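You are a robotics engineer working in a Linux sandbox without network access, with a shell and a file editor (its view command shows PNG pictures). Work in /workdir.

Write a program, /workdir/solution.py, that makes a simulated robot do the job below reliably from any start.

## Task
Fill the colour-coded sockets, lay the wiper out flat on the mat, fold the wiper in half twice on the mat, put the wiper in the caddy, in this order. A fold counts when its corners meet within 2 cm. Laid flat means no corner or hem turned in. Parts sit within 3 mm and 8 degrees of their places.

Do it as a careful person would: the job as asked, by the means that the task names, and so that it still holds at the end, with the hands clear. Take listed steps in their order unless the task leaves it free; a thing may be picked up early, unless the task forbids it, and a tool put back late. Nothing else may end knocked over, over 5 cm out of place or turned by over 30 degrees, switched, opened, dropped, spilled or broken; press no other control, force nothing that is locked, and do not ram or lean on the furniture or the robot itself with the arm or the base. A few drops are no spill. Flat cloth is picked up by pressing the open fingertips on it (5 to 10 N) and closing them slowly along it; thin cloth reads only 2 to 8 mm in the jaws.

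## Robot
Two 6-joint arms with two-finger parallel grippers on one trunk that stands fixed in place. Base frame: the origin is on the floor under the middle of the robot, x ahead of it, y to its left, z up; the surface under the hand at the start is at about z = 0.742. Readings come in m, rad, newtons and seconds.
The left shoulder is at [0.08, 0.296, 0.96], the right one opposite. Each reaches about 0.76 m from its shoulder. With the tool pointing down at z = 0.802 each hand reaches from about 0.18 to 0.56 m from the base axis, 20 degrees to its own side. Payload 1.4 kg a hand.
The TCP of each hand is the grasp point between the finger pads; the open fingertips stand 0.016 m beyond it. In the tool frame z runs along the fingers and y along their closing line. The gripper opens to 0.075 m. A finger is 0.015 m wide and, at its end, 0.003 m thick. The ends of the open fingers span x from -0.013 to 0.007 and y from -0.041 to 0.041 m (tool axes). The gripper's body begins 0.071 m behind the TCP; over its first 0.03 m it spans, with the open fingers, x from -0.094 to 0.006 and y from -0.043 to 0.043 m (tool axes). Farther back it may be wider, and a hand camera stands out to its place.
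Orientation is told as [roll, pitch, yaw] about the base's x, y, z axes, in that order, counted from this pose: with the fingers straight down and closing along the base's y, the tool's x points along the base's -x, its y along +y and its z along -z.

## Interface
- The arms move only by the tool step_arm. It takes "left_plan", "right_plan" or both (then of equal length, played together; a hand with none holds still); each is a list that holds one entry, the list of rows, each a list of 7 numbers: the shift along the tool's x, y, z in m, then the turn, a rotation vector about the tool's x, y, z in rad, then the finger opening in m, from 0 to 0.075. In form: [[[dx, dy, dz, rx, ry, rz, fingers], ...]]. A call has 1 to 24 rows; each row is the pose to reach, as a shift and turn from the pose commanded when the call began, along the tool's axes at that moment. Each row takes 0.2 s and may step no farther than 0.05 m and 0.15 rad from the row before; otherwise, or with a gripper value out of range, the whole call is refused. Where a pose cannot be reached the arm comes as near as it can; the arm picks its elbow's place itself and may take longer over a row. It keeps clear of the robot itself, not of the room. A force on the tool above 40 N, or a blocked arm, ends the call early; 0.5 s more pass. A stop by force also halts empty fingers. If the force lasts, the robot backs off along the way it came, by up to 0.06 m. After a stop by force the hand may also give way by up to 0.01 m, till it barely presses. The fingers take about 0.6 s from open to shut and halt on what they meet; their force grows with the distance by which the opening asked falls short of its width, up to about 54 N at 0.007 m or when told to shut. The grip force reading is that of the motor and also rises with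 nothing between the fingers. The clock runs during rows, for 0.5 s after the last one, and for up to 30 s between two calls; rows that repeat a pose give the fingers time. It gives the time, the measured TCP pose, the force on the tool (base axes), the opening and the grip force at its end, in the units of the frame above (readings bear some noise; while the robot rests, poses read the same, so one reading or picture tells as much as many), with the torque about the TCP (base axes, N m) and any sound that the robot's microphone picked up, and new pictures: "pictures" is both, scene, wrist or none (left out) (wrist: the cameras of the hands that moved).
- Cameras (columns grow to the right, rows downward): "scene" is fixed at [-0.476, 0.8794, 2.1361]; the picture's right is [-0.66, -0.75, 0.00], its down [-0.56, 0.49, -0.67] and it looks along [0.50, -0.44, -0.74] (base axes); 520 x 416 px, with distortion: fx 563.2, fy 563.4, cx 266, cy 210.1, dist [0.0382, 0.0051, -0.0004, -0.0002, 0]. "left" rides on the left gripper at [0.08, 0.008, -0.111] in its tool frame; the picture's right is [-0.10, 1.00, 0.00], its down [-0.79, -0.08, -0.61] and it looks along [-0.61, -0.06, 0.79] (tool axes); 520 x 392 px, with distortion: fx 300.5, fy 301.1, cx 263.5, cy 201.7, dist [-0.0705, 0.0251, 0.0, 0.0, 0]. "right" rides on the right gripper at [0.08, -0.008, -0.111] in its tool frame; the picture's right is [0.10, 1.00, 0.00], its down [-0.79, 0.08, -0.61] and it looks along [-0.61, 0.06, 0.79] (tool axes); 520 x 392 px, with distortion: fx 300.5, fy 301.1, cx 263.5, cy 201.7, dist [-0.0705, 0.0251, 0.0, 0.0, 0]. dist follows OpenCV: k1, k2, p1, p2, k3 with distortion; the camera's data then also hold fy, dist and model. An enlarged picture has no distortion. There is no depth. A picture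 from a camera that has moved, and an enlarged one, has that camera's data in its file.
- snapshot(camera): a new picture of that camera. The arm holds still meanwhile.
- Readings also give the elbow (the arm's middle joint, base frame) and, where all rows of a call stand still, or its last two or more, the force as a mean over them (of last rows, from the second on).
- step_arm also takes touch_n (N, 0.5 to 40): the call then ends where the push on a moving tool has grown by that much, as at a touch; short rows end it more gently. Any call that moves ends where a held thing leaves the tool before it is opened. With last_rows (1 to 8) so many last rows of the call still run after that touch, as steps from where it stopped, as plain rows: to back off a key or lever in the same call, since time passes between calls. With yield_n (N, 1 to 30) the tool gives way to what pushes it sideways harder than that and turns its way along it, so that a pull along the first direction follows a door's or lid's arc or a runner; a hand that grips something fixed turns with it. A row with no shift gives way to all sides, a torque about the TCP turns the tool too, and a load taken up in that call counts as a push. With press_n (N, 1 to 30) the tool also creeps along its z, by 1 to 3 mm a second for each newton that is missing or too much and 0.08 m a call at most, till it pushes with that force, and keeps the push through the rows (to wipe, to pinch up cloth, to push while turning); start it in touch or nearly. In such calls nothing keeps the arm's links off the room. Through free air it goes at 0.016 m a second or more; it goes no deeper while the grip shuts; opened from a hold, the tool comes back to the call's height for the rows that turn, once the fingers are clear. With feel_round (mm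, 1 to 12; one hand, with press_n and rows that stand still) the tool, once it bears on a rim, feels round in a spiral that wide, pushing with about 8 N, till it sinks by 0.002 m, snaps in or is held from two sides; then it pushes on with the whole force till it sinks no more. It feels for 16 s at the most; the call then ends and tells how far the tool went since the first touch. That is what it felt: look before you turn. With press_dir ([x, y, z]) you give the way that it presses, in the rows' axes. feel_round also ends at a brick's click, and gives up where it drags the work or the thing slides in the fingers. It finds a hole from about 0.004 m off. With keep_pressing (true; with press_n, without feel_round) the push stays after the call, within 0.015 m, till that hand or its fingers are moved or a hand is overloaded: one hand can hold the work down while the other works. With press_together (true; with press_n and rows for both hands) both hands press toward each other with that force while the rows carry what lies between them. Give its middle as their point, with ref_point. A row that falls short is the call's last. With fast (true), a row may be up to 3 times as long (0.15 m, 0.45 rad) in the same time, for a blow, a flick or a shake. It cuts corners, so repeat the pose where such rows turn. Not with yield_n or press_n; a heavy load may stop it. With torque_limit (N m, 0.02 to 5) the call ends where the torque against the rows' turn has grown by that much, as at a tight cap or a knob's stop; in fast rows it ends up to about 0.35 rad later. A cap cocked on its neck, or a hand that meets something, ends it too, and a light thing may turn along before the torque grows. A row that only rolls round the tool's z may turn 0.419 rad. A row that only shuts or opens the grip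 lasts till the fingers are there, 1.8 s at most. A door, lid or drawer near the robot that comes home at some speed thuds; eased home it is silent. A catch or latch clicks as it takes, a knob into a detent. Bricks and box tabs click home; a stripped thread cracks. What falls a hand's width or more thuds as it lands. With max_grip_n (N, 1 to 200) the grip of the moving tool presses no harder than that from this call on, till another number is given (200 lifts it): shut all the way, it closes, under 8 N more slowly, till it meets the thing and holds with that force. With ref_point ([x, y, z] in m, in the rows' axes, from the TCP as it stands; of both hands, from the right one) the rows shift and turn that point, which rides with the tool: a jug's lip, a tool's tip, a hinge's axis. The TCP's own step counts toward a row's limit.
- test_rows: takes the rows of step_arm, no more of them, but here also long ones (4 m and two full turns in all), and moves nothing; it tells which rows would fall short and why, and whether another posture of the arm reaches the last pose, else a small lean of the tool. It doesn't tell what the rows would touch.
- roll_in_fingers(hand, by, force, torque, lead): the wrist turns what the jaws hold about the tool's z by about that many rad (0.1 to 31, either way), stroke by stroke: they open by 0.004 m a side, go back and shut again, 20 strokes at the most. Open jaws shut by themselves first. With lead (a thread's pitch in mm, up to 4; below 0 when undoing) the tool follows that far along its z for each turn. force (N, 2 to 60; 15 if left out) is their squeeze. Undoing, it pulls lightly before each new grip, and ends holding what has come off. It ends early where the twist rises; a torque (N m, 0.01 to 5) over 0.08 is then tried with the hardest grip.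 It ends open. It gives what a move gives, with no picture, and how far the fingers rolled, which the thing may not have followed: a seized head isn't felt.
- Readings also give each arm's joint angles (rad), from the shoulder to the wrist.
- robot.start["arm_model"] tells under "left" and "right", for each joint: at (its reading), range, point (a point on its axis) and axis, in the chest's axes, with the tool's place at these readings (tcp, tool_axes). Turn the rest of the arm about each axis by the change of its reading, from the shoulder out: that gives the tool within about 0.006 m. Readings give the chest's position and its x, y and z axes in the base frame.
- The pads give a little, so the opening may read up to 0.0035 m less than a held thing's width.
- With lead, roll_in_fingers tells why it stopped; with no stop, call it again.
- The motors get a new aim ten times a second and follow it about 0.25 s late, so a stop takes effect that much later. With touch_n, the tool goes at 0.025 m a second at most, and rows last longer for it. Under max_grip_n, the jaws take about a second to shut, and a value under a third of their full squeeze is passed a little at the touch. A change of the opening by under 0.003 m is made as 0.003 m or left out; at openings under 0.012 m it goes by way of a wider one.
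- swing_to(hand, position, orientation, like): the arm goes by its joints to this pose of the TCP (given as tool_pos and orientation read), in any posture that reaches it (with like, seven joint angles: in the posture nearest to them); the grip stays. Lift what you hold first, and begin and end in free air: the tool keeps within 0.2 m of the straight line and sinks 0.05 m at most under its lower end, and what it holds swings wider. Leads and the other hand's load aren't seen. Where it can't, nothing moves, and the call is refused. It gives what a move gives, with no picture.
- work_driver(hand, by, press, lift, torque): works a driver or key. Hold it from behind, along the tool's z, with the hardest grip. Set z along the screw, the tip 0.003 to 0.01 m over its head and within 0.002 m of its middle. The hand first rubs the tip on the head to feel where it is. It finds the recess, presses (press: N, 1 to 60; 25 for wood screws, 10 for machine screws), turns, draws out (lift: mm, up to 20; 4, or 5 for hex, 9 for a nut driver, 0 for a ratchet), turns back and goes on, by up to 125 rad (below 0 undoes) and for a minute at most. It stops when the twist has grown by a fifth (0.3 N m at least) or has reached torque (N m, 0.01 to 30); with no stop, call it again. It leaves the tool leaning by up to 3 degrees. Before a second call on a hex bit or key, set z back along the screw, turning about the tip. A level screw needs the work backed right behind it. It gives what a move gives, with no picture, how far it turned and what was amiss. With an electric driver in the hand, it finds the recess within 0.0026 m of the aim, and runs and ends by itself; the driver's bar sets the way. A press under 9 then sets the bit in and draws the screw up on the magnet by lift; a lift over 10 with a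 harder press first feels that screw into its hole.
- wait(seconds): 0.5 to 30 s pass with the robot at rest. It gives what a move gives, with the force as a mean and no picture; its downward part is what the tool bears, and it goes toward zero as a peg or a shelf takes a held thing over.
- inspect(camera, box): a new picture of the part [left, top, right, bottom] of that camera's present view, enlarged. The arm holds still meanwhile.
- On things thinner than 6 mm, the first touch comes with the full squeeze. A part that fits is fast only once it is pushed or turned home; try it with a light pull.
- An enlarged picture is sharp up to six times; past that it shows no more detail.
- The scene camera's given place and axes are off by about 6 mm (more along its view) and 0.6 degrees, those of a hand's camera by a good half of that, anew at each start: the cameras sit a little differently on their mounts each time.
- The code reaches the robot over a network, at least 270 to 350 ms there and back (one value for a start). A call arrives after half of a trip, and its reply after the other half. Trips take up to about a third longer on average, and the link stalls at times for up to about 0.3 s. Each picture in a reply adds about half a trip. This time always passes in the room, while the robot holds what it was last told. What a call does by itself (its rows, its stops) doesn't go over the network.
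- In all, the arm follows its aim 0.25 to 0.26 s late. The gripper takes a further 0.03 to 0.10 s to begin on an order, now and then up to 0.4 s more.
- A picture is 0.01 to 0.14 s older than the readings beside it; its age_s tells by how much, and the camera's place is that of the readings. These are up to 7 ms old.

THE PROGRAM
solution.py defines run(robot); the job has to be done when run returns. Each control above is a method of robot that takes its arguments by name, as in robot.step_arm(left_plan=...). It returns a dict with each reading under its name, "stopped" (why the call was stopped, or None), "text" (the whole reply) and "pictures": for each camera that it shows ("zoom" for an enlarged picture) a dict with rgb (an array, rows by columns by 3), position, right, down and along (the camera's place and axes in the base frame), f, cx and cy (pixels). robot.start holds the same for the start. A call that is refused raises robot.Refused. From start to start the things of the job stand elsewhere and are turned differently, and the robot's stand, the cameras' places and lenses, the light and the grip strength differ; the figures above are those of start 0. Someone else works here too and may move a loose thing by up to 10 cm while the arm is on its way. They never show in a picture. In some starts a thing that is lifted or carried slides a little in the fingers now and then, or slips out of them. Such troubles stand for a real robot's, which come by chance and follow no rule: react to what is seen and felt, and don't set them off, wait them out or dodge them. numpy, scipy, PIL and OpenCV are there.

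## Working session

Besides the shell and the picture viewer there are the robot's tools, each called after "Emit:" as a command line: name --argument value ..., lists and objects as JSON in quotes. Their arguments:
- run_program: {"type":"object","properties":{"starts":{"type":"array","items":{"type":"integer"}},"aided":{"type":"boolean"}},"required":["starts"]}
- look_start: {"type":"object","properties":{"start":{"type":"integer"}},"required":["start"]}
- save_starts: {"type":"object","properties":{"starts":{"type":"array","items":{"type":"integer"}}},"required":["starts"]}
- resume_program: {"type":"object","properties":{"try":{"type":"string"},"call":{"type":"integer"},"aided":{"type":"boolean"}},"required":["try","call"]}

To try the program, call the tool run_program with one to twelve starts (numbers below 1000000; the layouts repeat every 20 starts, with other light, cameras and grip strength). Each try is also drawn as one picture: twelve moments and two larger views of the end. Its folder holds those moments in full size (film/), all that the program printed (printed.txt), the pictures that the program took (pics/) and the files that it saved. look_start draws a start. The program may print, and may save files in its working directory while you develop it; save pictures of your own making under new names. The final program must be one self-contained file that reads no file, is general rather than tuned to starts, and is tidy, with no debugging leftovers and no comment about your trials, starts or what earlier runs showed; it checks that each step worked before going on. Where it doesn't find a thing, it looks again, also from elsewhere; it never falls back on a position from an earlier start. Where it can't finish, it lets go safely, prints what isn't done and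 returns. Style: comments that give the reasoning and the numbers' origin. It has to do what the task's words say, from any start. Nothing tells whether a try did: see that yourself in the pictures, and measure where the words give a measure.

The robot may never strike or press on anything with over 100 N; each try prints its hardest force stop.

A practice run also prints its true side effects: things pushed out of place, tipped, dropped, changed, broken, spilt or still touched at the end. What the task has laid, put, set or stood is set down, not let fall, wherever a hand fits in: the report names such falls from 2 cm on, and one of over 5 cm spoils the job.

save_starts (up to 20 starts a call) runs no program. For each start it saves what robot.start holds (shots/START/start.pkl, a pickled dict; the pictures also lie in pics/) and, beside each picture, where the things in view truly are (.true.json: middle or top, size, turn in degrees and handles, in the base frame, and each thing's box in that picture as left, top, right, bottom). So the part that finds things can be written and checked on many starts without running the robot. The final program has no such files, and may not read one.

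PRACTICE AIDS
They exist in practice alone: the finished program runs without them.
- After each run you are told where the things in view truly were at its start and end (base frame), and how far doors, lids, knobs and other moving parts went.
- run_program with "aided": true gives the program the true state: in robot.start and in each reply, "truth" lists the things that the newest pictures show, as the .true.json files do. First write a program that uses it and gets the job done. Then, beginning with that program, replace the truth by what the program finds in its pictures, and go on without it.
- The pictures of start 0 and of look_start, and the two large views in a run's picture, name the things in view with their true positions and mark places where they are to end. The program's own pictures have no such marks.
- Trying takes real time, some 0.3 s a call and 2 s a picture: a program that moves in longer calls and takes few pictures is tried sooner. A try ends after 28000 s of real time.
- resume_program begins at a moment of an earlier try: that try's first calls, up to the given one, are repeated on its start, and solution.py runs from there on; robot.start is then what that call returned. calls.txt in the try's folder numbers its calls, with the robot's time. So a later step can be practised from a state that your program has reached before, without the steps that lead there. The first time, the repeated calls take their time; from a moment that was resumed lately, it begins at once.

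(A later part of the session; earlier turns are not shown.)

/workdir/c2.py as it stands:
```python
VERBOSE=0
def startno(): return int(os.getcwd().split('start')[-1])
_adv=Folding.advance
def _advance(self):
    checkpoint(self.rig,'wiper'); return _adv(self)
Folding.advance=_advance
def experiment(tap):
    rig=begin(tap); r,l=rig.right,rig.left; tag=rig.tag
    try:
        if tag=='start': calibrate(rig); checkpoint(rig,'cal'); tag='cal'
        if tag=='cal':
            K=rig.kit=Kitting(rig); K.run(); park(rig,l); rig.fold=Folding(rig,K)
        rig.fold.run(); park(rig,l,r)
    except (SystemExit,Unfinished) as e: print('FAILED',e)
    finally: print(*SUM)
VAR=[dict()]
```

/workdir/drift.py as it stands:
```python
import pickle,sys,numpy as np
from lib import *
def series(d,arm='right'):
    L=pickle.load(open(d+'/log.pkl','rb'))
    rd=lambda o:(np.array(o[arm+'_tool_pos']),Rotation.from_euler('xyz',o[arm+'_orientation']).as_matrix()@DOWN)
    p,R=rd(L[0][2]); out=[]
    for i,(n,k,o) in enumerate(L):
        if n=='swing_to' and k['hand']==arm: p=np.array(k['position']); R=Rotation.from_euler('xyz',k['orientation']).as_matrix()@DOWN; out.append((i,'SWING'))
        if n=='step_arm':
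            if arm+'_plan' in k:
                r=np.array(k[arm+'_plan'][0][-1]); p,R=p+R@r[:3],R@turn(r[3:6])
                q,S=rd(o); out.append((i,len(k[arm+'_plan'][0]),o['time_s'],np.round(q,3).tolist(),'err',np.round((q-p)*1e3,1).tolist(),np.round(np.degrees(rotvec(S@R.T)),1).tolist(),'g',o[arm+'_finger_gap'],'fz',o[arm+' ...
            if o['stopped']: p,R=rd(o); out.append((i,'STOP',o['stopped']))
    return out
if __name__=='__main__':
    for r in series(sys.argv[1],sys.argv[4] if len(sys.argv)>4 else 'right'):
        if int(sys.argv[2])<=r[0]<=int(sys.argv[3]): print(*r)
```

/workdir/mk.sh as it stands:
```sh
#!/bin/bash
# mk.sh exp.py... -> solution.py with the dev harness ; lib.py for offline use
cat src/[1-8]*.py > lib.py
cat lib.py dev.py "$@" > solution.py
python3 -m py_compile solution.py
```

```bash
cd /workdir && ./mk.sh cdev.py c2.py >/dev/null 2>&1; python drift.py runs/193_start52 150 200 right | cut -c1-220; cat runs/193_start52/printed.txt | cut -c1-300 | head -30; sed -n 160,172p runs/193_start52/calls.txt | cut -c1-300
```

```text
150 3 228.0 [0.295, -0.5, 0.759] err [-0.4, 0.5, 0.6] [0.1, -0.2, -0.0] g 0.0163 fz 0.6 None
151 4 229.7 [0.294, -0.498, 0.813] err [-1.8, 1.1, -2.8] [0.3, 0.4, 0.0] g 0.0163 fz -1.3 None
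153 6 233.4 [0.382, -0.453, 0.975] err [-2.5, 0.3, 0.3] [0.0, -0.5, -0.1] g 0.0749 fz -0.5 None
155 4 235.8 [0.281, -0.443, 0.974] err [-0.1, 2.1, -0.3] [0.1, 0.3, 0.4] g 0.0749 fz 0.3 None
157 6 238.6 [0.458, -0.377, 0.978] err [-0.7, 0.4, 1.3] [-0.0, -0.5, -0.1] g 0.0749 fz 1.3 None
160 6 242.1 [0.574, -0.336, 0.825] err [3.0, -2.0, 7.0] [-0.2, -1.4, -0.4] g 0.04 fz -0.4 None
163 4 246.5 [0.58, -0.335, 0.771] err [-0.4, -2.5, -0.5] [-0.2, 0.0, -0.2] g 0.04 fz 0.0 None
164 5 248.6 [0.581, -0.331, 0.761] err [14.8, -3.7, 28.5] [-0.5, -3.8, -0.0] g 0.04 fz 7.3 None
165 13 252.1 [0.575, -0.34, 0.758] err [6.0, 8.1, 26.4] [0.6, -2.5, 0.2] g 0.0022 fz 11.1 None
166 2 253.5 [0.569, -0.343, 0.765] err [-15.1, 6.6, 5.9] [1.0, 2.2, 0.1] g 0.0022 fz 9.3 None
168 2 256.0 [0.551, -0.338, 0.773] err [-17.4, 4.6, 7.8] [0.4, 2.4, 0.2] g 0.0019 fz -0.6 None
169 4 257.9 [0.553, -0.338, 0.776] err [-16.0, 4.6, 10.7] [0.7, 2.2, 0.3] g 0.0301 fz -0.5 None
170 4 259.7 [0.538, -0.336, 0.821] err [-14.6, 3.3, 6.9] [0.6, 2.3, 0.1] g 0.0301 fz -0.6 None
171 2 261.1 [0.575, -0.335, 0.898] err [37.7, 1.2, 13.9] [0.4, -10.0, 0.4] g 0.0301 fz -2.1 None
173 9 265.2 [0.43, -0.461, 0.963] err [11.5, -5.2, 10.7] [-1.6, -3.3, 0.7] g 0.0749 fz -0.5 None
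176 4 269.9 [0.33, -0.406, 0.969] err [-9.9, 1.7, 15.4] [1.0, 2.5, -0.1] g 0.0749 fz 0.9 None
178 6 272.6 [0.537, -0.4, 0.975] err [20.4, -4.7, 19.7] [-0.8, -7.2, 0.1] g 0.0749 fz -3.5 None
182 7 278.4 [0.567, -0.314, 0.83] err [-15.2, 4.5, 10.8] [1.0, 2.2, -0.1] g 0.04 fz 0.6 None
185 4 282.8 [0.569, -0.313, 0.787] err [-15.0, 6.8, 14.3] [1.0, 1.7, 0.1] g 0.04 fz 0.8 None
186 5 284.7 [0.571, -0.316, 0.76] err [-5.3, 6.5, 27.6] [0.6, -0.8, -0.1] g 0.04 fz 6.0 None
187 13 288.2 [0.57, -0.329, 0.759] err [-9.5, 13.8, 27.3] [1.6, 0.3, 0.4] g 0.0026 fz 3.4 None
188 2 289.5 [0.579, -0.334, 0.769] err [-18.2, 10.5, 8.4] [1.3, 2.7, 0.2] g 0.0026 fz 0.6 None
190 14 294.0 [0.57, -0.255, 0.773] err [-17.8, 4.1, 9.8] [0.8, 2.3, -0.1] g 0.0026 fz -0.8 None
191 19 298.7 [0.56, -0.22, 0.768] err [-20.1, 4.5, 6.1] [0.5, 2.8, -0.0] g 0.0403 fz -0.8 None
192 4 300.4 [0.545, -0.218, 0.825] err [-15.2, 3.2, 7.9] [0.4, 2.2, 0.3] g 0.0403 fz -1.1 None
194 8 304.4 [0.419, -0.402, 0.986] err [-4.6, 2.4, 11.4] [0.9, 1.7, 0.5] g 0.0749 fz -0.2 None
196 4 306.7 [0.304, -0.389, 0.992] err [-9.3, 3.4, 18.0] [1.2, 2.6, 0.2] g 0.0749 fz 0.2 None
198 6 309.5 [0.47, -0.304, 0.991] err [-7.4, 1.0, 14.1] [1.0, 1.3, -0.3] g 0.0749 fz -0.6 None
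trying again: the right hand can't reach [ 0.575 -0.346  0.766]
trying again: a move was cut short: a row fell short
FAILED the wiper's moves don't lead to the goal
F8 F2 [32.6,2.2] F7 [32.6,2.6] F6 F8 F7 F8 F9 F9 F8 F8 F8 F8 F8 F8 F8 F8 F8 F8 F7 F7 F7 F7 F7 F7 F7 F7 F7 F7
160 242.1 s step_arm
161 244.2 s wait
162 244.6 s snapshot
163 246.5 s step_arm
164 248.6 s step_arm
165 252.1 s step_arm
166 253.5 s step_arm
167 254.4 s inspect
168 256.0 s step_arm
169 257.9 s step_arm
170 259.7 s step_arm
171 261.1 s step_arm
172 262.4 s wait
```

```bash
cd /workdir && python - <<'E'
import pickle,numpy as np
L=pickle.load(open('runs/193_start52/log.pkl','rb'))
for i in (163,164,165,166,168,171):
    n,k,o=L[i]; print(i,n,np.round(k['right_plan'][0][-1],4),o['right_joint angles']); print('   ',o['text'][:260].replace('\n',' | '))
    print('   ',o['text'][-200:].replace('\n',' | '))
E
ls runs | wc -l; ls runs/19*/log.pkl | wc -l; ls runs/18[0-9]*/log.pkl | wc -l
```

```text
163 step_arm [-0.0032  0.0021  0.0475 -0.0003 -0.0002  0.      0.04  ] [-0.042, 1.314, 0.0, 0.545, 1.131, 1.59, -0.222]
    time_s: 246.5 | left_tool_pos: [0.2841, 0.4094, 0.947] | left_orientation: [0.009, 0.078, -0.028] | left_ft_force: [0.1, -0.4, -0.3] | left_torque: [-0.01, -0.02, 0.03] | left_finger_gap: 0.0326 | left_grasp_force: 0.0 | left_joint angles: [-0.361, 0.138, 0.0, 1.826, 1.246,
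    _elbow: [0.3352, -0.3119, 1.027] | right joints allow a turn about the tool's z of: [2.269, -1.745] | chest position: [0.0001, 0.0002, 0.96] | chest axes: [[1.0, 0.0, 0.0], [0.0, 1.0, 0.0], [0.0, 0.0, 1.0]]
164 step_arm [ 0.0188  0.0088  0.0363 -0.021   0.0601  0.0005  0.04  ] [-0.037, 1.325, 0.0, 0.564, 1.1, 1.587, -0.218]
    time_s: 248.6 | left_tool_pos: [0.2841, 0.4095, 0.9471] | left_orientation: [0.009, 0.078, -0.028] | left_ft_force: [0.0, 0.5, -0.5] | left_torque: [-0.02, -0.04, -0.02] | left_finger_gap: 0.0326 | left_grasp_force: 0.0 | left_joint angles: [-0.361, 0.138, 0.0, 1.826, 1.246
    59, -0.3101, 1.0239] | right joints allow a turn about the tool's z of: [2.269, -1.745] | chest position: [-0.0, 0.0003, 0.96] | chest axes: [[1.0, 0.0, 0.0001], [0.0, 1.0, -0.0001], [-0.0001, 0.0001, 1.0]]
165 step_arm [ 0.0006 -0.0201  0.0011  0.      0.0017 -0.0001  0.    ] [-0.058, 1.335, 0.0, 0.553, 1.122, 1.566, -0.243]
    time_s: 252.1 | left_tool_pos: [0.2841, 0.4094, 0.9471] | left_orientation: [0.009, 0.078, -0.028] | left_ft_force: [0.6, 0.1, -0.7] | left_mean force: [0.43, -0.12, 0.06] | left_torque: [0.05, -0.01, -0.01] | left_finger_gap: 0.0326 | left_grasp_force: 0.0 | left_joint angle
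    361, -0.316, 1.0211] | right joints allow a turn about the tool's z of: [2.269, -1.745] | chest position: [-0.0, 0.0003, 0.96] | chest axes: [[1.0, 0.0, 0.0002], [0.0, 1.0, -0.0002], [-0.0002, 0.0002, 1.0]]
166 step_arm [-0.0159 -0.0057 -0.0261  0.0237 -0.06   -0.0007  0.    ] [-0.065, 1.304, 0.0, 0.588, 1.136, 1.571, -0.248]
    time_s: 253.5 | left_tool_pos: [0.284, 0.4095, 0.9471] | left_orientation: [0.009, 0.078, -0.028] | left_ft_force: [0.1, 0.5, 0.2] | left_torque: [0.02, -0.02, 0.03] | left_finger_gap: 0.0326 | left_grasp_force: 0.2 | left_joint angles: [-0.361, 0.138, 0.0, 1.827, 1.248, 1.
    3339, -0.318, 1.029] | right joints allow a turn about the tool's z of: [2.269, -1.745] | chest position: [-0.0, 0.0003, 0.96] | chest axes: [[1.0, 0.0, 0.0002], [0.0, 1.0, -0.0001], [-0.0002, 0.0001, 1.0]]
168 step_arm [ 0.0123  0.01   -0.0082 -0.0252  0.0336 -0.0004  0.    ] [-0.058, 1.23, 0.0, 0.712, 1.131, 1.564, -0.244]
    time_s: 256.0 | left_tool_pos: [0.2843, 0.4093, 0.9471] | left_orientation: [0.009, 0.078, -0.03] | left_ft_force: [-0.1, -0.4, 0.0] | left_torque: [0.01, -0.01, -0.01] | left_finger_gap: 0.0326 | left_grasp_force: 0.1 | left_joint angles: [-0.361, 0.138, 0.0, 1.826, 1.246,
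    _elbow: [0.328, -0.3149, 1.0479] | right joints allow a turn about the tool's z of: [2.269, -1.745] | chest position: [0.0001, 0.0002, 0.96] | chest axes: [[1.0, 0.0, 0.0], [0.0, 1.0, 0.0], [0.0, 0.0, 1.0]]
171 step_arm [ 0.0092  0.0047 -0.0713  0.0399  0.005   0.0012  0.03  ] [-0.044, 1.07, 0.0, 0.522, 1.299, 1.587, -0.232]
    time_s: 261.1 | left_tool_pos: [0.2853, 0.4081, 0.9462] | left_orientation: [0.007, 0.08, -0.031] | left_ft_force: [-0.7, 0.3, -0.2] | left_torque: [0.0, -0.01, 0.01] | left_finger_gap: 0.0326 | left_grasp_force: 0.0 | left_joint angles: [-0.356, 0.141, 0.0, 1.826, 1.246, 1
    the tool's z of: [1.745, -2.618] | right joints allow a turn about the tool's z of: [2.269, -1.745] | chest position: [0.0001, 0.0002, 0.96] | chest axes: [[1.0, 0.0, 0.0], [0.0, 1.0, 0.0], [0.0, 0.0, 1.0]]
429
24
75
```

```bash
cd /workdir && python - <<'E'
import pickle,numpy as np,glob
from drift import series
L=pickle.load(open('runs/193_start52/log.pkl','rb'))
for i in (164,165,171):
    n,k,o=L[i]; print(i,[l for l in o['text'].split('\n') if not l.startswith(('left','chest'))])
# statistics of free-air command-vs-reading error, across dev logs
rows=[]
for d in sorted(glob.glob('runs/19[03]_*')+glob.glob('runs/18[5-9]_*')):
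    try:
        for arm in ('left','right'):
            for r in series(d,arm):
                if len(r)>4 and r[3][2]>0.83 and r[-1] is None:
                    rows.append((d,arm,r[0],np.linalg.norm(r[5]),np.linalg.norm(r[6])))
    except Exception as e: pass
import collections
a=np.array([(r[3],r[4]) for r in rows if 'start52' not in r[0] or '193' not in r[0]])
print(len(a),np.percentile(a[:,0],[50,90,99,99.5,99.9]),np.percentile(a[:,1],[50,90,99,99.5,99.9]))
c=collections.Counter((r[0],r[1]) for r in rows if r[3]>9 or r[4]>1.8)
print(c.most_common(30))
E
```

```text
164 ['time_s: 248.6', 'right_tool_pos: [0.581, -0.3314, 0.7607]', 'right_orientation: [-0.049, -0.147, 0.185]', 'right_ft_force: [-3.8, -0.6, 7.3]', 'right_torque: [0.08, 0.06, -0.02]', 'right_finger_gap: 0.04', 'right_grasp_force: 0.0', 'right_joint angles: [-0.037, 1.325, 0.0, 0.564, 1.1, 1.587, -0.218]', 'right_elbow: [0.3359, -0.3101, 1.0239]', "right joints allow a turn about the tool's z of: [2.269, -1.745]"]
165 ['time_s: 252.1', 'right_tool_pos: [0.5754, -0.3395, 0.758]', 'right_orientation: [-0.026, -0.127, 0.187]', 'right_ft_force: [-15.5, 2.7, 11.1]', 'right_mean force: [-14.59, 2.39, 11.24]', 'right_torque: [0.02, 0.02, -0.04]', 'right_finger_gap: 0.0022', 'right_grasp_force: 52.9', 'right_joint angles: [-0.058, 1.335, 0.0, 0.553, 1.122, 1.566, -0.243]', 'right_elbow: [0.3361, -0.316, 1.0211]', "right joints allow a turn about the tool's z of: [2.269, -1.745]"]
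171 ['time_s: 261.1', 'right_tool_pos: [0.5752, -0.3351, 0.8985]', 'right_orientation: [-0.075, -0.241, 0.196]', 'right_ft_force: [-4.8, 0.6, -2.1]', 'right_torque: [-0.03, -0.44, 0.0]', 'right_finger_gap: 0.0301', 'right_grasp_force: 0.0', 'right_joint angles: [-0.044, 1.07, 0.0, 0.522, 1.299, 1.587, -0.232]', 'right_elbow: [0.311, -0.311, 1.0871]', "right joints allow a turn about the tool's z of: [2.269, -1.745]"]
6532 [ 2.45153013  4.55719207 21.07277917 31.23973578 40.33590806] [0.37416574 0.67082039 2.61441194 3.73635469 4.89294656]
[(('runs/193_start52', 'right'), 131), (('runs/193_start128', 'left'), 81), (('runs/187_start72', 'right'), 5), (('runs/190_start61', 'left'), 4), (('runs/193_start72', 'right'), 3), (('runs/185_start38', 'right'), 2), (('runs/186_start98', 'right'), 2), (('runs/187_start72', 'left'), 2), (('runs/190_start52', 'right'), 2), (('runs/190_start72', 'right'), 2), (('runs/193_start132', 'right'), 2), (('runs/193_start72', 'left'), 2), (('runs/185_start24', 'left'), 1), (('runs/185_start28', 'left'), 1), (('runs/185_start28', 'right'), 1), (('runs/185_start35', 'right'), 1), (('runs/185_start68', 'right'), 1), (('runs/185_start78', 'right'), 1), (('runs/186_start67', 'left'), 1), (('runs/186_start72', 'left'), 1), (('runs/186_start72', 'right'), 1), (('runs/186_start73', 'left'), 1), (('runs/186_start88', 'left'), 1), (('runs/187_start70', 'right'), 1), (('runs/187_start73', 'left'), 1), (('runs/187_start77', 'right'), 1), (('runs/189_start38', 'right'), 1), (('runs/189_start47', 'left'), 1), (('runs/189_start49', 'right'), 1), (('runs/189_start54', 'left'), 1)]
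```

```bash
cd /workdir && python - <<'E'
from drift import series
import numpy as np
S=series('runs/193_start128','left')
first=[i for i,r in enumerate(S) if len(r)>4 and r[3][2]>0.83 and np.linalg.norm(r[5])>9]
print(first[:5],first[-1],len(S))
for r in S[first[0]-10:first[0]+8]: print(*r)
print('...')
for r in S[first[-1]-3:first[-1]+4]: print(*r)
E
cat runs/193_start128/printed.txt | cut -c1-400
```

```text
[92, 93, 94, 95, 96] 294 296
142 5 222.1 [0.422, 0.224, 0.813] err [-0.3, -0.4, 1.4] [-0.1, -0.2, -0.1] g 0.0184 fz -0.5 None
143 4 223.9 [0.423, 0.224, 0.799] err [0.4, -0.3, 1.5] [-0.1, -0.2, -0.1] g 0.0184 fz 0.3 None
144 2 225.2 [0.423, 0.224, 0.789] err [0.5, -0.1, 1.1] [-0.0, -0.3, -0.0] g 0.0184 fz 0.4 None
145 3 226.8 [0.422, 0.224, 0.787] err [-0.3, 0.1, -0.8] [-0.1, -0.2, -0.0] g 0.0253 fz -0.2 None
146 4 228.5 [0.42, 0.223, 0.863] err [-3.0, -0.8, -2.5] [0.1, 0.4, -0.2] g 0.0253 fz -0.4 None
149 5 231.5 [0.326, 0.15, 0.867] err [-1.4, 0.9, -0.4] [-0.0, 0.2, -0.2] g 0.0423 fz 0.6 None
151 3 233.6 [0.324, 0.148, 0.834] err [1.0, -1.0, 2.8] [-0.2, -0.2, -0.0] g 0.0423 fz 0.4 None
152 2 234.9 [0.323, 0.149, 0.808] err [0.9, -1.0, 2.1] [-0.2, -0.2, -0.0] g 0.0423 fz 0.9 None
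153 2 236.2 [0.322, 0.148, 0.786] err [0.0, -1.3, 1.5] [-0.2, -0.2, -0.1] g 0.0423 fz -0.1 None
154 3 237.9 [0.321, 0.149, 0.786] err [-0.6, -0.5, 0.7] [-0.2, -0.1, -0.0] g 0.0202 fz 2.3 None
155 22 243.2 [0.45, 0.256, 0.839] err [-1.4, -3.5, 15.1] [-0.7, -0.3, -0.5] g 0.0177 fz 6.4 None
157 2 245.5 [0.452, 0.264, 0.841] err [13.9, 0.9, 14.1] [0.1, -3.5, 0.6] g 0.0177 fz 5.3 None
158 4 247.2 [0.443, 0.261, 0.84] err [18.3, -2.0, 22.7] [-0.7, -4.2, 0.7] g 0.0177 fz 12.0 None
160 5 249.7 [0.425, 0.26, 0.839] err [22.9, -4.0, 27.0] [-1.6, -5.4, 1.0] g 0.0177 fz 14.0 None
161 5 251.6 [0.423, 0.261, 0.839] err [25.4, -5.5, 26.8] [-2.1, -6.0, 1.2] g 0.0177 fz 12.5 None
162 5 253.4 [0.42, 0.261, 0.839] err [25.0, -7.3, 26.9] [-2.2, -5.9, 1.1] g 0.0177 fz 14.2 None
163 5 255.4 [0.419, 0.262, 0.839] err [24.4, -7.7, 27.0] [-2.7, -5.9, 1.3] g 0.0177 fz 12.6 None
164 4 257.1 [0.418, 0.263, 0.839] err [23.4, -8.4, 24.2] [-2.7, -5.9, 1.3] g 0.0177 fz 10.3 None
...
555 5 930.2 [0.303, 0.371, 0.964] err [0.1, -0.7, -1.7] [-0.0, 0.2, 0.1] g 0.075 fz 1.1 None
557 4 932.5 [0.381, 0.305, 0.955] err [-1.1, 2.0, -1.3] [-0.2, -0.3, -0.1] g 0.075 fz -0.4 None
559 9 936.0 [0.599, 0.156, 0.813] err [-2.0, 2.0, 0.8] [0.1, 0.3, 0.1] g 0.0122 fz -1.1 None
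561 2 938.0 [0.597, 0.159, 0.86] err [-2.0, 2.2, -10.5] [0.2, 1.1, 0.1] g 0.0122 fz -1.0 None
562 12 941.4 [0.266, 0.419, 0.943] err [2.7, -0.4, -3.3] [0.1, -0.2, 0.4] g 0.0122 fz 1.3 None
trying again: the tip brush won't go into its socket
trying again: the fingers didn't catch a clean pleat
F8 F3 [1.8,1.8] S9 S8 S8 S7 [4.4,3.2] P23(2,2,2|3,-3,18|-1,-11,20) P23 h4 P16(1,2,1|10,-2,10|9,-7,11) h-1 P15 P16 scoop3.9 cad0 P13(-0,2,2|2,-2,12|0,-3,13) h1
```

```bash
cd /workdir && python drift.py runs/193_start128 155 260 left | cut -c1-200 | awk 'NR<=60'; ls runs/193_start128; ls runs/193_start128/pics | sed -n 30,70p | tr '\n' ' '
```

```text
155 22 243.2 [0.45, 0.256, 0.839] err [-1.4, -3.5, 15.1] [-0.7, -0.3, -0.5] g 0.0177 fz 6.4 None
157 2 245.5 [0.452, 0.264, 0.841] err [13.9, 0.9, 14.1] [0.1, -3.5, 0.6] g 0.0177 fz 5.3 None
158 4 247.2 [0.443, 0.261, 0.84] err [18.3, -2.0, 22.7] [-0.7, -4.2, 0.7] g 0.0177 fz 12.0 None
160 5 249.7 [0.425, 0.26, 0.839] err [22.9, -4.0, 27.0] [-1.6, -5.4, 1.0] g 0.0177 fz 14.0 None
161 5 251.6 [0.423, 0.261, 0.839] err [25.4, -5.5, 26.8] [-2.1, -6.0, 1.2] g 0.0177 fz 12.5 None
162 5 253.4 [0.42, 0.261, 0.839] err [25.0, -7.3, 26.9] [-2.2, -5.9, 1.1] g 0.0177 fz 14.2 None
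163 5 255.4 [0.419, 0.262, 0.839] err [24.4, -7.7, 27.0] [-2.7, -5.9, 1.3] g 0.0177 fz 12.6 None
164 4 257.1 [0.418, 0.263, 0.839] err [23.4, -8.4, 24.2] [-2.7, -5.9, 1.3] g 0.0177 fz 10.3 None
165 4 258.8 [0.419, 0.262, 0.838] err [24.2, -9.4, 40.4] [-2.8, -6.0, 1.0] g 0.0177 fz 17.6 None
166 3 260.2 [0.41, 0.266, 0.84] err [14.8, -5.6, 13.1] [-2.0, -3.7, 1.1] g 0.0177 fz 5.3 None
167 6 262.4 [0.437, 0.256, 0.841] err [-13.7, -4.5, 14.6] [-1.8, 2.6, -0.1] g 0.0177 fz 3.3 None
169 2 264.8 [0.44, 0.263, 0.841] err [-0.4, -0.2, 12.8] [-0.2, -0.2, 0.4] g 0.0177 fz 2.9 None
170 4 266.4 [0.431, 0.261, 0.84] err [4.5, -2.1, 21.9] [-1.0, -1.1, 0.8] g 0.0177 fz 6.5 None
172 5 268.9 [0.427, 0.261, 0.84] err [7.0, -4.4, 26.0] [-1.9, -1.7, 1.3] g 0.0177 fz 8.7 None
173 5 270.8 [0.425, 0.262, 0.839] err [7.7, -6.1, 25.8] [-2.3, -1.8, 1.6] g 0.0177 fz 10.4 None
174 5 272.7 [0.421, 0.262, 0.839] err [4.9, -7.8, 25.4] [-2.6, -1.3, 1.3] g 0.0177 fz 9.0 None
175 5 274.6 [0.421, 0.264, 0.839] err [2.5, -8.3, 25.8] [-2.3, -0.9, 1.2] g 0.0177 fz 7.6 None
176 4 276.2 [0.423, 0.267, 0.84] err [1.3, -5.8, 22.9] [-2.0, -0.3, 1.0] g 0.0177 fz 8.0 None
177 4 277.9 [0.423, 0.266, 0.838] err [1.3, -6.3, 38.9] [-2.8, -0.3, 1.7] g 0.0177 fz 12.8 None
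178 3 279.4 [0.422, 0.265, 0.84] err [0.2, -7.1, 11.6] [-2.5, 0.0, 1.2] g 0.0177 fz 3.7 None
179 5 281.3 [0.436, 0.259, 0.84] err [-16.9, -3.2, 11.8] [-1.3, 3.9, -0.0] g 0.0177 fz 3.0 None
181 2 283.6 [0.426, 0.253, 0.841] err [-13.6, -9.0, 14.8] [-3.2, 3.1, -0.0] g 0.0177 fz 6.1 None
182 4 285.3 [0.422, 0.253, 0.84] err [-3.6, -7.9, 23.8] [-3.2, 0.5, 0.2] g 0.0177 fz 11.1 None
184 5 287.9 [0.424, 0.261, 0.84] err [-5.2, -11.2, 28.7] [-3.4, 0.6, 0.3] g 0.0177 fz 11.2 None
185 5 289.8 [0.427, 0.268, 0.839] err [-3.2, -7.6, 27.9] [-2.5, -0.0, 0.4] g 0.0177 fz 10.5 None
186 5 291.7 [0.427, 0.267, 0.839] err [-1.5, -6.0, 27.8] [-2.6, -0.1, 0.3] g 0.0177 fz 11.1 None
187 5 293.6 [0.427, 0.266, 0.839] err [0.4, -5.2, 27.7] [-2.5, -0.3, 0.4] g 0.0177 fz 13.4 None
188 4 295.3 [0.427, 0.266, 0.839] err [2.5, -3.9, 24.7] [-2.4, -0.5, 0.5] g 0.0177 fz 13.2 None
189 4 297.0 [0.427, 0.266, 0.838] err [2.7, -3.8, 41.1] [-2.5, -0.6, 0.5] g 0.0177 fz 18.3 None
190 3 298.4 [0.427, 0.266, 0.839] err [2.2, -4.0, 13.2] [-2.6, -0.7, 0.5] g 0.0177 fz 6.7 None
191 5 300.3 [0.436, 0.263, 0.84] err [-16.7, -0.6, 14.3] [-1.3, 3.5, -0.1] g 0.0177 fz 3.6 None
193 1 302.5 [0.433, 0.263, 0.841] err [-6.3, 0.9, 15.4] [-0.9, 1.1, 0.1] g 0.0177 fz 6.4 None
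194 4 304.1 [0.43, 0.263, 0.839] err [3.6, -0.2, 24.0] [-0.9, -0.9, 0.1] g 0.0177 fz 12.8 None
196 5 306.6 [0.428, 0.263, 0.839] err [7.4, 0.5, 28.6] [-1.3, -1.9, 0.5] g 0.0177 fz 14.6 None
197 5 308.4 [0.426, 0.263, 0.839] err [9.3, 0.1, 28.5] [-1.3, -2.8, 0.6] g 0.0177 fz 14.9 None
198 5 310.3 [0.426, 0.263, 0.839] err [11.0, -0.7, 28.5] [-1.2, -3.2, 0.6] g 0.0177 fz 13.4 None
199 5 312.2 [0.425, 0.263, 0.839] err [12.7, -1.5, 28.5] [-1.2, -3.3, 0.6] g 0.0177 fz 13.8 None
200 4 313.9 [0.425, 0.263, 0.839] err [14.3, -2.0, 25.5] [-1.3, -3.5, 0.7] g 0.0177 fz 12.8 None
201 4 315.5 [0.425, 0.263, 0.838] err [14.1, -1.5, 42.0] [-1.7, -3.6, 0.9] g 0.0177 fz 18.2 None
202 3 317.0 [0.424, 0.263, 0.839] err [13.0, -2.0, 14.2] [-1.7, -3.6, 0.9] g 0.0177 fz 6.4 None
203 6 319.1 [0.436, 0.261, 0.841] err [-16.0, 0.3, 15.6] [-0.8, 3.3, 0.0] g 0.0177 fz 4.9 None
205 1 321.1 [0.433, 0.261, 0.841] err [-5.9, -0.2, 17.2] [-1.2, 1.6, 0.1] g 0.0177 fz 7.7 None
206 4 322.8 [0.428, 0.26, 0.839] err [4.2, -0.4, 25.7] [-1.1, -1.2, 0.2] g 0.0177 fz 12.5 None
208 5 325.3 [0.426, 0.261, 0.839] err [8.4, -0.4, 30.4] [-1.3, -2.2, 0.5] g 0.0177 fz 13.3 None
209 5 327.1 [0.425, 0.261, 0.839] err [11.2, -1.4, 30.3] [-1.3, -2.9, 0.5] g 0.0177 fz 14.9 None
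210 5 329.1 [0.425, 0.261, 0.838] err [13.8, -1.9, 30.1] [-1.5, -3.1, 0.5] g 0.0177 fz 14.1 None
211 5 331.0 [0.424, 0.261, 0.838] err [15.6, -3.2, 30.0] [-1.7, -3.7, 0.7] g 0.0177 fz 14.9 None
212 4 332.7 [0.424, 0.261, 0.839] err [17.5, -4.5, 27.1] [-1.7, -3.8, 0.8] g 0.0177 fz 14.9 None
213 4 334.5 [0.423, 0.262, 0.838] err [17.2, -3.5, 43.5] [-2.4, -4.1, 1.2] g 0.0177 fz 20.8 None
214 3 335.9 [0.422, 0.262, 0.839] err [16.0, -3.8, 15.6] [-2.3, -3.8, 1.1] g 0.0177 fz 7.6 None
215 6 338.1 [0.435, 0.26, 0.841] err [-16.5, -1.0, 17.6] [-1.3, 3.5, 0.2] g 0.0177 fz 6.9 None
217 1 340.2 [0.432, 0.26, 0.84] err [-7.2, -1.3, 17.7] [-1.5, 1.5, 0.2] g 0.0177 fz 7.7 None
218 4 342.0 [0.428, 0.259, 0.839] err [2.0, -1.0, 26.7] [-1.4, -0.8, 0.1] g 0.0177 fz 12.6 None
220 5 344.6 [0.427, 0.26, 0.839] err [4.7, -1.6, 31.3] [-1.6, -1.4, 0.3] g 0.0177 fz 14.2 None
221 5 346.4 [0.427, 0.26, 0.839] err [6.5, -2.8, 31.2] [-1.7, -1.7, 0.4] g 0.0177 fz 14.6 None
222 5 348.4 [0.426, 0.26, 0.838] err [7.9, -3.6, 30.9] [-2.0, -2.2, 0.6] g 0.0177 fz 14.1 None
223 5 350.3 [0.426, 0.261, 0.838] err [9.1, -4.6, 30.9] [-2.2, -2.3, 0.7] g 0.0177 fz 14.1 None
224 4 352.1 [0.426, 0.261, 0.838] err [10.1, -5.7, 27.9] [-2.2, -2.4, 0.7] g 0.0177 fz 14.3 None
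225 4 353.8 [0.425, 0.261, 0.838] err [10.1, -5.1, 44.4] [-2.9, -2.5, 0.9] g 0.0177 fz 20.1 None
226 3 355.3 [0.425, 0.261, 0.839] err [9.8, -5.6, 16.6] [-2.6, -2.3, 0.8] g 0.0177 fz 6.2 None
calls.txt
cams.pkl
film
film.png
log.pkl
pics
printed.txt
solution.py
trace.txt
027_left.png 030_left.json 030_left.png 034_left.json 034_left.png 036_zoom.json 036_zoom.png 040_left.json 040_left.png 041_zoom.json 041_zoom.png 045_left.json 045_left.png 047_zoom.json 047_zoom.png 051_left.json 051_left.png 052_zoom.json 052_zoom.png 058_left.json 058_left.png 060_left.json 060_left.png 063_left.json 063_left.png 067_zoom.json 067_zoom.png 074_zoom.json 074_zoom.png 078_zoom.json 078_zoom.png 091_left.json 091_left.png 094_zoom.json 094_zoom.png 102_zoom.json 102_zoom.png 105_zoom.json 105_zoom.png 112_left.json 112_left.png 
```

```bash
cd /workdir && cat src/55_kitting.py
```

```text
# ---------------------------------------------------------------------------------------------
# Step 1: the parts go into their sockets, by the left hand
# ---------------------------------------------------------------------------------------------

GRIP_HEIGHT = 0.029     # fingertips above a part's foot: 9 mm are left over the strip when it is home
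GRIP_AHEAD = 0.004      # the pads' middle lies this far ahead of the fingertips' line
ABOVE_PARTS = 0.85      # fingertips at this height clear the tallest part, even in its socket


class Kitting:
    def __init__(self, rig):
        self.rig, self.arm = rig, rig.left
        self.parts, self.caddy = kit(), Caddy()
        self.held = None        # the part in the fingers,
        self.in_hand = None     # and its foot and axis in their frame
        self.glimpses = []      # pictures from places where a part was not as expected
        self.chance = np.random.default_rng(0)

    def floor_at(self, xy):
        if self.caddy.within(CADDY_BOX, xy):
            return TRAY_Z if self.caddy.within(TRAY_BOX, xy) else STRIP_Z
        return MAT_Z if (np.abs(xy[:2] - self.rig.mat) < MAT_HALF).all() else TABLE_Z

    def things(self, but=None):
        """Points on the parts, to keep clear of."""
        return np.reshape([part.surface() for part in self.parts if part is not but and part.foot is not None], (-1, 3))

    def survey(self):
        """Finds the caddy and all the parts; if some are missing, it looks from more places."""
        arm, caddy = self.arm, self.caddy
        cameras, self.glimpses = self.glimpses, []
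        rounds = [[(0.2, 0.3, 0.95, 0), (0.31, 0.37, 0.95, 0), (0.39, 0.3, 0.94, 0)],
                  [(0.3, 0.15, 0.95, -0.9), (0.22, 0.2, 0.94, -1.5), (0.24, 0.46, 0.94, 1.1), (0.37, 0.45, 0.94, 0.6)],
                  [(0.42, 0.1, 0.93, -0.4), (0.3, -0.03, 0.94, -0.9), (0.22, 0.4, 0.9, -1.2), (0.46, 0.36, 0.9, 0)]]
        for views in rounds:
            for x, y, z, yaw in views:
                p = np.array([x, y, z])
                self.rig.fly({arm: (p, tool(yaw, arm.least_tilt([p], yaw)), OPEN)}, hold=1)
                cameras.append(self.rig.look(arm))
            if not (any([caddy.sight(camera) for camera in cameras]) if caddy.slots else caddy.read_code(cameras)):
                continue
            for part in self.parts:
                part.seated = self.in_socket(part, cameras)
                home = at(caddy.socket(part), TRAY_Z), UP
                part.foot, part.axis = home if part.seated else part.locate(cameras, self.floor_at)
            # A part that seems to lie may only be seen badly, so that calls for the second round too.
            if all(part.foot is not None and (part.axis[2] > 0.7 or len(cameras) > 5) for part in self.parts):
                return
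        if caddy.slots is None:
            raise Unfinished("the caddy's sockets are nowhere to be seen")

    def in_socket(self, part, cameras):
        """Whether pictures show a part standing sunk in its socket."""
        foot, votes = at(self.caddy.socket(part), TRAY_Z), []
        for camera in cameras:
            # Standing on the strip instead, it would show 2 cm higher and longer.
            match, in_view, _ = part.sunk().overlap(camera, foot, UP)
            votes.append(in_view * np.array([1, match, part.overlap(camera, at(foot, STRIP_Z), UP)[0]]))
        seen, home, proud = np.sum(votes, axis=0)
        # Seated parts give 0.45 to 0.85, one that lies across its socket up to 0.5.  What was felt decides between.
        return home > 0.35 * seen - 0.01 if part.seated else home > max(0.55 * seen, 0.3, proud - 0.08 * seen)

    def close_up(self, point, half=110):
        """An enlarged picture round a point."""
        half = np.array([half, 0.75 * half])
        middle = np.clip(self.arm.camera_at(*self.arm.pose).pixel(point), half, self.arm.lens.clear.shape[::-1] - half)
        return self.rig.look(self.arm, np.r_[middle - half, middle + half])

    def hover(self, part, tips, opening, yaws):
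        """Goes above a part, turned for an easy grip with a free view, and finds it anew from there."""
        arm, others, options = self.arm, self.things(part), []
        above = at(tips, ABOVE_PARTS)
        # Close to the deck the wrist has room only if the hand leans away from it.
        for lean in (0, 0.28) if tips[0] < DECK[0] + 0.1 else (0,):
            for yaw in yaws:
                tilt = arm.least_tilt([tips, above], yaw)
                R = turn([0, lean, 0]) @ tool(yaw, tilt)
                eye = arm.camera_at(above, R).p
                past_deck = np.interp(DECK[1], [TABLE_Z, eye[2]], [tips[0] - part.radius, eye[0]]) - DECK[0]
                room = min([hand_room(tips + up * UP, R, opening, others) for up in (0, 0.02, 0.04)] + [0.012])
                # A hemmed-in part is taken only when waiting for its neighbours to go hasn't helped.
                if tilt < 0.46 and (room > 0.002 or part.mishaps > 4):
                    # Chance decides between equals, so a second try is not the same as the first.
                    options.append((200 * room + 20 * min(past_deck, 0) - 2 * (tilt + lean) - 0.1 * abs(yaw - 0.3)
                                    - 2 * lean * abs(np.sin(yaw)) + 0.3 * self.chance.random() * part.mishaps, yaw, R))
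        for _, yaw, R in sorted(options, key=lambda option: -option[0]):
            if self.rig.allows(arm, [(above, R), (tips - [0.006, 0, 0], R)]):
                self.rig.fly({arm: (above, R, opening)}, hold=1)
                self.find_again(part)
                return yaw, R
        part.mishaps = max(part.mishaps, 4)
        raise Unfinished(f"the {part.name} is out of reach")

    def find_again(self, part):
        camera = self.close_up(part.foot + part.middle * part.axis)
        fits = [part.refined(camera, part.foot, part.axis, 0.015)]
        if part.axis[2] < 0.7:      # from afar, a lying part can be seen end for end
            fits.append(part.refined(camera, part.foot + 2 * part.middle * part.axis, -part.axis, 0.015))
        score, foot, axis = max(fits, key=lambda fit: fit[0] + part.stands_out(camera, *fit[1:]))
        if score < 0.45:
            self.glimpses = [self.rig.look(self.arm)]
            raise Unfinished(f"the {part.name} is no longer where it was")
        part.foot, part.axis = foot, axis

    def take(self, part, tips, R):
        """Goes straight down round a part and grips it.  The arm's lag, read part way, is made up for."""
        arm = self.arm
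        lag = np.zeros(2)
        for height in (0.045, 0.02, -0.001):
            self.rig.fly({arm: (tips + at(lag, height), R, None)}, pace=0.015)
            lag += 0.7 * (tips - arm.pose[0])[:2]
        self.rig.grip({arm: 0.0})
        if not -0.005 < arm.width - 2 * part.radius < 0.002:        # the pads give by up to 3.5 mm
            raise Unfinished(f"the fingers didn't close on the {part.name}")
        p, R = arm.pose
        # The fingers have pushed it to the middle between them and squared it to their pads.
        self.held, self.in_hand = part, (R.T @ (part.foot - p) * [1, 0, 1], unit(R.T @ part.axis * [1, 0, 1]))

    def holding(self, foot, yaw):
        """The hand's pose that holds the part upright with its foot at a place."""
        in_hand, axis = self.in_hand
        R = tool(yaw, np.arctan2(-axis[0], -axis[2]))
        return foot - R @ in_hand, R, 0.0

    def held_pose(self):
        p, R = self.arm.pose
        return p + R @ self.in_hand[0], R @ self.in_hand[1]

    def check_hold(self, stopped):
        part = self.held
        if self.arm.width < part.radius:
            self.held = None
            raise Unfinished(f"the {part.name} slipped from the fingers")
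        if stopped:
            raise Unfinished(f"a move with the {part.name} was cut short: {stopped}")

    def carry(self, goal):
        """Takes the hand to a pose, with the held part no higher than the things on the way call for."""
        part, start, others = self.held, self.arm.pose, self.things(self.held)
        count = int(max(dist(start[0][:2], goal[0][:2]) / 0.012, np.linalg.norm(rotvec(start[1].T @ goal[1])) / 0.1))
        poses = [between(start, goal, share) for share in np.linspace(0, 1, count + 2)]
        for p, R in poses:
            ends = p + (self.in_hand[0] + [[0], [0.5 * part.height], [part.height]] * self.in_hand[1]) @ R.T
            lowest = ends[:, 2].min() - part.radius * np.hypot(*(R @ self.in_hand[1])[:2])
            floor = STRIP_Z if self.caddy.within(CADDY_BOX, ends, 0.035).any() else MAT_Z
            below = dist(others[:, None, :2], ends[:, :2]).min(1) < part.radius + 0.012
            p[2] += others[below, 2].max(initial=floor) + 0.012 - lowest
            while hand_room(p, R, 2 * part.radius, others) < 0.007:
                p[2] += 0.005
        heights = ndimage.maximum_filter1d([p[2] for p, _ in poses], 3)
        way = [start] + [(at(p, z), R) for (p, R), z in zip(poses, heights)] + [goal]
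        self.check_hold(self.rig.follow({self.arm: [(*pose, 0.0) for pose in glide(way, 0.018)]}))

    def set_down(self, goal):
        """Carries the held part to where the hand at this pose rests it on its floor, and lets go."""
        arm, part = self.arm, self.held
        p, R = goal[:2]
        self.carry((p + 0.012 * UP, R))
        self.check_hold(self.rig.move({arm: (p - 0.003 * UP, R, 0.0)}, pace=0.006))
        foot, axis = self.held_pose()
        part.foot, part.axis = foot, UP if axis[2] > 0.7 else unit(at(axis, 0))
        self.let_go(0.016)

    def let_go(self, spare):
        arm = self.arm
        self.rig.grip({arm: 2 * self.held.radius + spare})
        self.held = None
        self.rise()

    def rise(self):
        """Up until the fingers are clear of everything."""
        if self.arm.pose[0][2] < ABOVE_PARTS - 0.005:
            self.rig.withdraw([self.arm], ABOVE_PARTS, pace=0.02)

    def sight_socket(self):
        """Measures the caddy from close by, and returns the picture."""
        caddy = self.caddy
        camera = self.close_up(at(caddy.socket(self.held), STRIP_Z + 0.005), 130)

        def labels():
            return fit_edges(camera, caddy.wire, [*caddy.origin, caddy.yaw], [0.004, 0.004, 0.02],
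                             [0.004, 0.002, 0.001])

        caddy.sight(camera)
        x, share = labels()
        if share < 0.5 and caddy.sight(self.rig.look(self.arm)):
            x, share = labels()
        if share < 0.5:
            raise Unfinished("the caddy is no longer where it was")
        caddy.origin, caddy.yaw = x[:2], x[2]
        return camera

    def sight_hold(self, camera, slid):
        """Measures how the part now sits in the fingers, given how far it is known to have slid up."""
        part, (p, R), (foot, axis) = self.held, self.arm.pose, self.held_pose()

        def pose(x):    # slid along itself, swung about the closing line, and shifted across the pads
            swung = turn(R[:, 1] * x[1]) @ axis
            return foot + 0.036 * (axis - swung) + x[0] * swung + x[2] * R[:, 1] + x[3] * np.cross(R[:, 1], axis), swung

        def fit(slide, swing, spread):
            return fit_edges(camera, lambda x: part.wire(camera, *pose(x)), [slide, swing, 0, 0], spread,
                             [0.003, 0.0015, 0.001])

        # One picture hardly tells a slide from a shift, so the part is taken to sit as before while that fits.
        y, share = fit(slid, 0, [0.0002, 0.01, 0.0007, 0.002])
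        if share < 0.65:
            guesses = [(slide, swing) for slide in (0, -0.005, -0.01) for swing in (0, 0.15, -0.15)] + [(-0.015, 0)]
            fits = [fit(*guess, [0.003, 0.05, 0.0007, 0.001]) for guess in guesses]
            other, better = max(fits, key=lambda result: result[1])
            if better > share + 0.12:
                y, share = other, better
        if share < 0.4:
            raise Unfinished(f"the {part.name} has shifted too far in the fingers")
        foot, axis = pose(y)
        self.in_hand = R.T @ (foot - p), R.T @ axis

    def insert(self, part):
        """Puts the held part into its socket, which has only 0.8 mm to spare on each side."""
        arm, caddy = self.arm, self.caddy
        # Turned by 0.9 rad toward the empty side, the fingers pass in front of the neighbour.
        options = []
        for yaw in caddy.yaw + np.arange(-1.5, 1.6, 0.15):
            p, R, _ = self.holding(at(caddy.socket(part), TRAY_Z), yaw)
            room = min(hand_room(p, R, 2 * part.radius + 0.006, self.things(part)), 0.007)
            options.append((room + 0.1 * min(arm.ease(at(p, ABOVE_PARTS), R), 0.05) - 1e-4 * abs(yaw - 0.3), yaw))
        yaw = max(options)[1]

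        def go(offset, *heights):
            """Takes the foot through heights over the rim; returns how far it then is from the socket's mouth."""
            poses = [self.holding(at(caddy.socket(part) + offset, STRIP_Z + height), yaw) for height in heights]
            self.check_hold(self.rig.follow({arm: poses}))
            return self.held_pose()[0] - at(caddy.socket(part), STRIP_Z)

        slid = 0.0
        for attempt in range(8):
            # Over the dark hole the foot's edge wouldn't show, so it is measured over the tray's edge.
            self.carry(self.holding(at(caddy.socket(part) + 0.028 * heading(caddy.yaw), STRIP_Z + 0.016), yaw)[:2])
            self.sight_hold(self.sight_socket(), slid)
            # If measuring twice hasn't helped, the aim goes round the measured place.
            aim = 0.0012 * heading(2.4 * attempt) * (attempt > 1)
            go(0.014 * heading(caddy.yaw), 0.016)
            lag = aim - go(aim, 0.016, 0.016, 0.011, 0.006)[:2]
            self.sight_socket()
            # Friction leaves the hand a millimetre or two off, but alike each time it comes down alike.
            descent = 0.012, 0.012, 0.008, 0.004
            for _ in range(4):
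                miss = aim - go(aim + lag, *descent, 0.001)[:2]
                if dist(miss, 0) < 0.0005:
                    break
                lag += 0.8 * miss
            else:
                go(aim + lag, *descent)
            # Pressed on the rim with 6 N, the soft arm still reads 3 to 5 mm deep; in the hole, 10 or more.
            depth = -go(aim + lag, -0.002, -0.005, -0.009, -0.013)[2]
            if depth > 0.008 and -go(aim + lag, -0.018, -0.023)[2] > 0.016:
                part.foot, part.axis, part.seated = at(caddy.socket(part), TRAY_Z), UP, True
                self.let_go(0.006)
                part.seated = self.in_socket(part, [self.rig.look(arm)])
                return
            slid = depth - 0.004 if abs(depth - 0.004) > 0.002 else 0.0
            go(aim + lag, 0.0, 0.008, 0.016)
        raise Unfinished(f"the {part.name} won't go into its socket")

    def pick(self, part):
        """Takes a standing part from above."""
        height = part.foot[2] + GRIP_HEIGHT
        yaw, R = self.hover(part, at(part.foot, height), 2 * part.radius + 0.02, np.arange(-1.8, 1.9, 0.2))
        self.take(part, at(part.foot[:2] - GRIP_AHEAD * heading(yaw), height), R)

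    def free_spot(self):
        """A place on the mat, in easy reach and away from the parts."""
        near = max(self.rig.mat[0] - 0.16, DECK[0] + 0.16)      # a hand that leans back has to clear the deck
        spots = [np.array([near + x, self.rig.mat[1] + y]) for y in (0.11, 0.04) for x in (0, 0.06)]
        return max(spots, key=lambda spot: dist(self.things(self.held)[:, :2], spot).min(initial=0.1))

    def stand_up(self, part):
        """Stands a fallen part on its foot.  That takes room, so it is first laid out on the mat."""
        arm, opening = self.arm, 2 * part.radius + 0.016

        def tips(height):
            return part.foot + 0.031 * part.axis + (height - part.radius) * UP

        def nearest(yaw):
            return yaw + wrap(angle_of(part.axis) - yaw, np.pi)

        along = wrap(angle_of(part.axis) + np.array([0, np.pi]))
        yaw, R = self.hover(part, tips(0.004), opening, along)
        self.take(part, tips(0.004), turn((nearest(yaw) - yaw) * UP) @ R)
        # Facing across its arm, the hand can lean far forward and far back.
        spot, (_, R) = self.free_spot(), arm.pose
        sideways = arm.outward(spot) + np.pi / 2
        facing = sideways if part.axis[:2] @ heading(yaw) < 0 else sideways - np.pi
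        self.carry((at(arm.pose[0], arm.pose[0][2] + 0.012), R))
        halfway = turn(wrap(arm.outward(spot) - yaw) * UP) @ R
        self.carry((at(spot, MAT_Z + 0.02), halfway))
        self.set_down((at(spot, MAT_Z + 0.004), turn(wrap(facing - yaw) * UP) @ R))

        # Gripped with the fingers leaning 45 degrees toward its foot, it is upright when they lean as far back.
        self.rig.fly({arm: (at(spot, ABOVE_PARTS), tool(arm.outward(spot)), opening)})
        self.rig.fly({arm: (at(spot, ABOVE_PARTS), tool(sideways), opening)}, hold=1)
        part.foot[2] = MAT_Z + part.radius
        self.find_again(part)
        yaw = nearest(sideways)
        if part.axis[:2] @ heading(yaw) > 0:
            raise Unfinished(f"the {part.name} lies the other way round")
        self.rig.fly({arm: (tips(0.06), tool(yaw, 0.78), opening)})
        self.take(part, tips(0.008), tool(yaw, 0.78))
        upright = self.holding(at(spot, MAT_Z), yaw)
        for goal in ((tips(0.055), arm.pose[1], 0.0), (upright[0] + 0.02 * UP, *upright[1:])):
            self.check_hold(self.rig.move({arm: goal}, pace=0.015))
        self.set_down(upright)
        part.foot[2] = MAT_Z
        self.rig.fly({arm: (at(spot, ABOVE_PARTS), tool(yaw), None)})

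    def fill(self, part):
        if part.foot is None:
            raise Unfinished(f"the {part.name} is nowhere to be seen")
        if part.axis[2] < 0.7:
            self.stand_up(part)
        self.pick(part)
        self.insert(part)
        if not part.seated:
            raise Unfinished(f"the {part.name} doesn't show in its socket")

    def recover(self):
        """After a mishap: stands or lays what is still held on the mat, and gets the hand clear."""
        arm = self.arm
        if self.held and arm.width > self.held.radius:
            p, R = arm.pose
            foot, axis = self.held_pose()
            lowest = foot[2] - self.held.radius * np.hypot(*axis[:2])
            self.set_down((at(self.free_spot(), MAT_Z + p[2] - lowest), R))
        self.held = None
        if arm.width > 0.003:
            self.rig.grip({arm: min(arm.width + 0.007, OPEN)})
        self.rise()
        self.rig.robot.wait(seconds=2)      # a fallen part has to come to rest

    def run(self):
        """Fills the sockets that are still empty."""
        shaken, part = False, None
        for _ in range(30):
            try:
                if shaken:
                    self.recover()
                if shaken or part is None:
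                    self.survey()
                shaken, left = False, [part for part in self.parts if not part.seated]
                if not left:
                    return
                # Along the row, so that each part has a neighbour on one side only; a troublesome one waits.
                part = min(left, key=lambda part: (part.mishaps // 5, self.caddy.slots[part.colour]))
                if part.mishaps >= 10:
                    break
                self.fill(part)
            except Unfinished as mishap:
                print(f"trying again: {mishap}")
                shaken = True
                if part:
                    part.mishaps += 1
        raise Unfinished("not in their sockets: " + ", ".join(part.name for part in self.parts if not part.seated))
```

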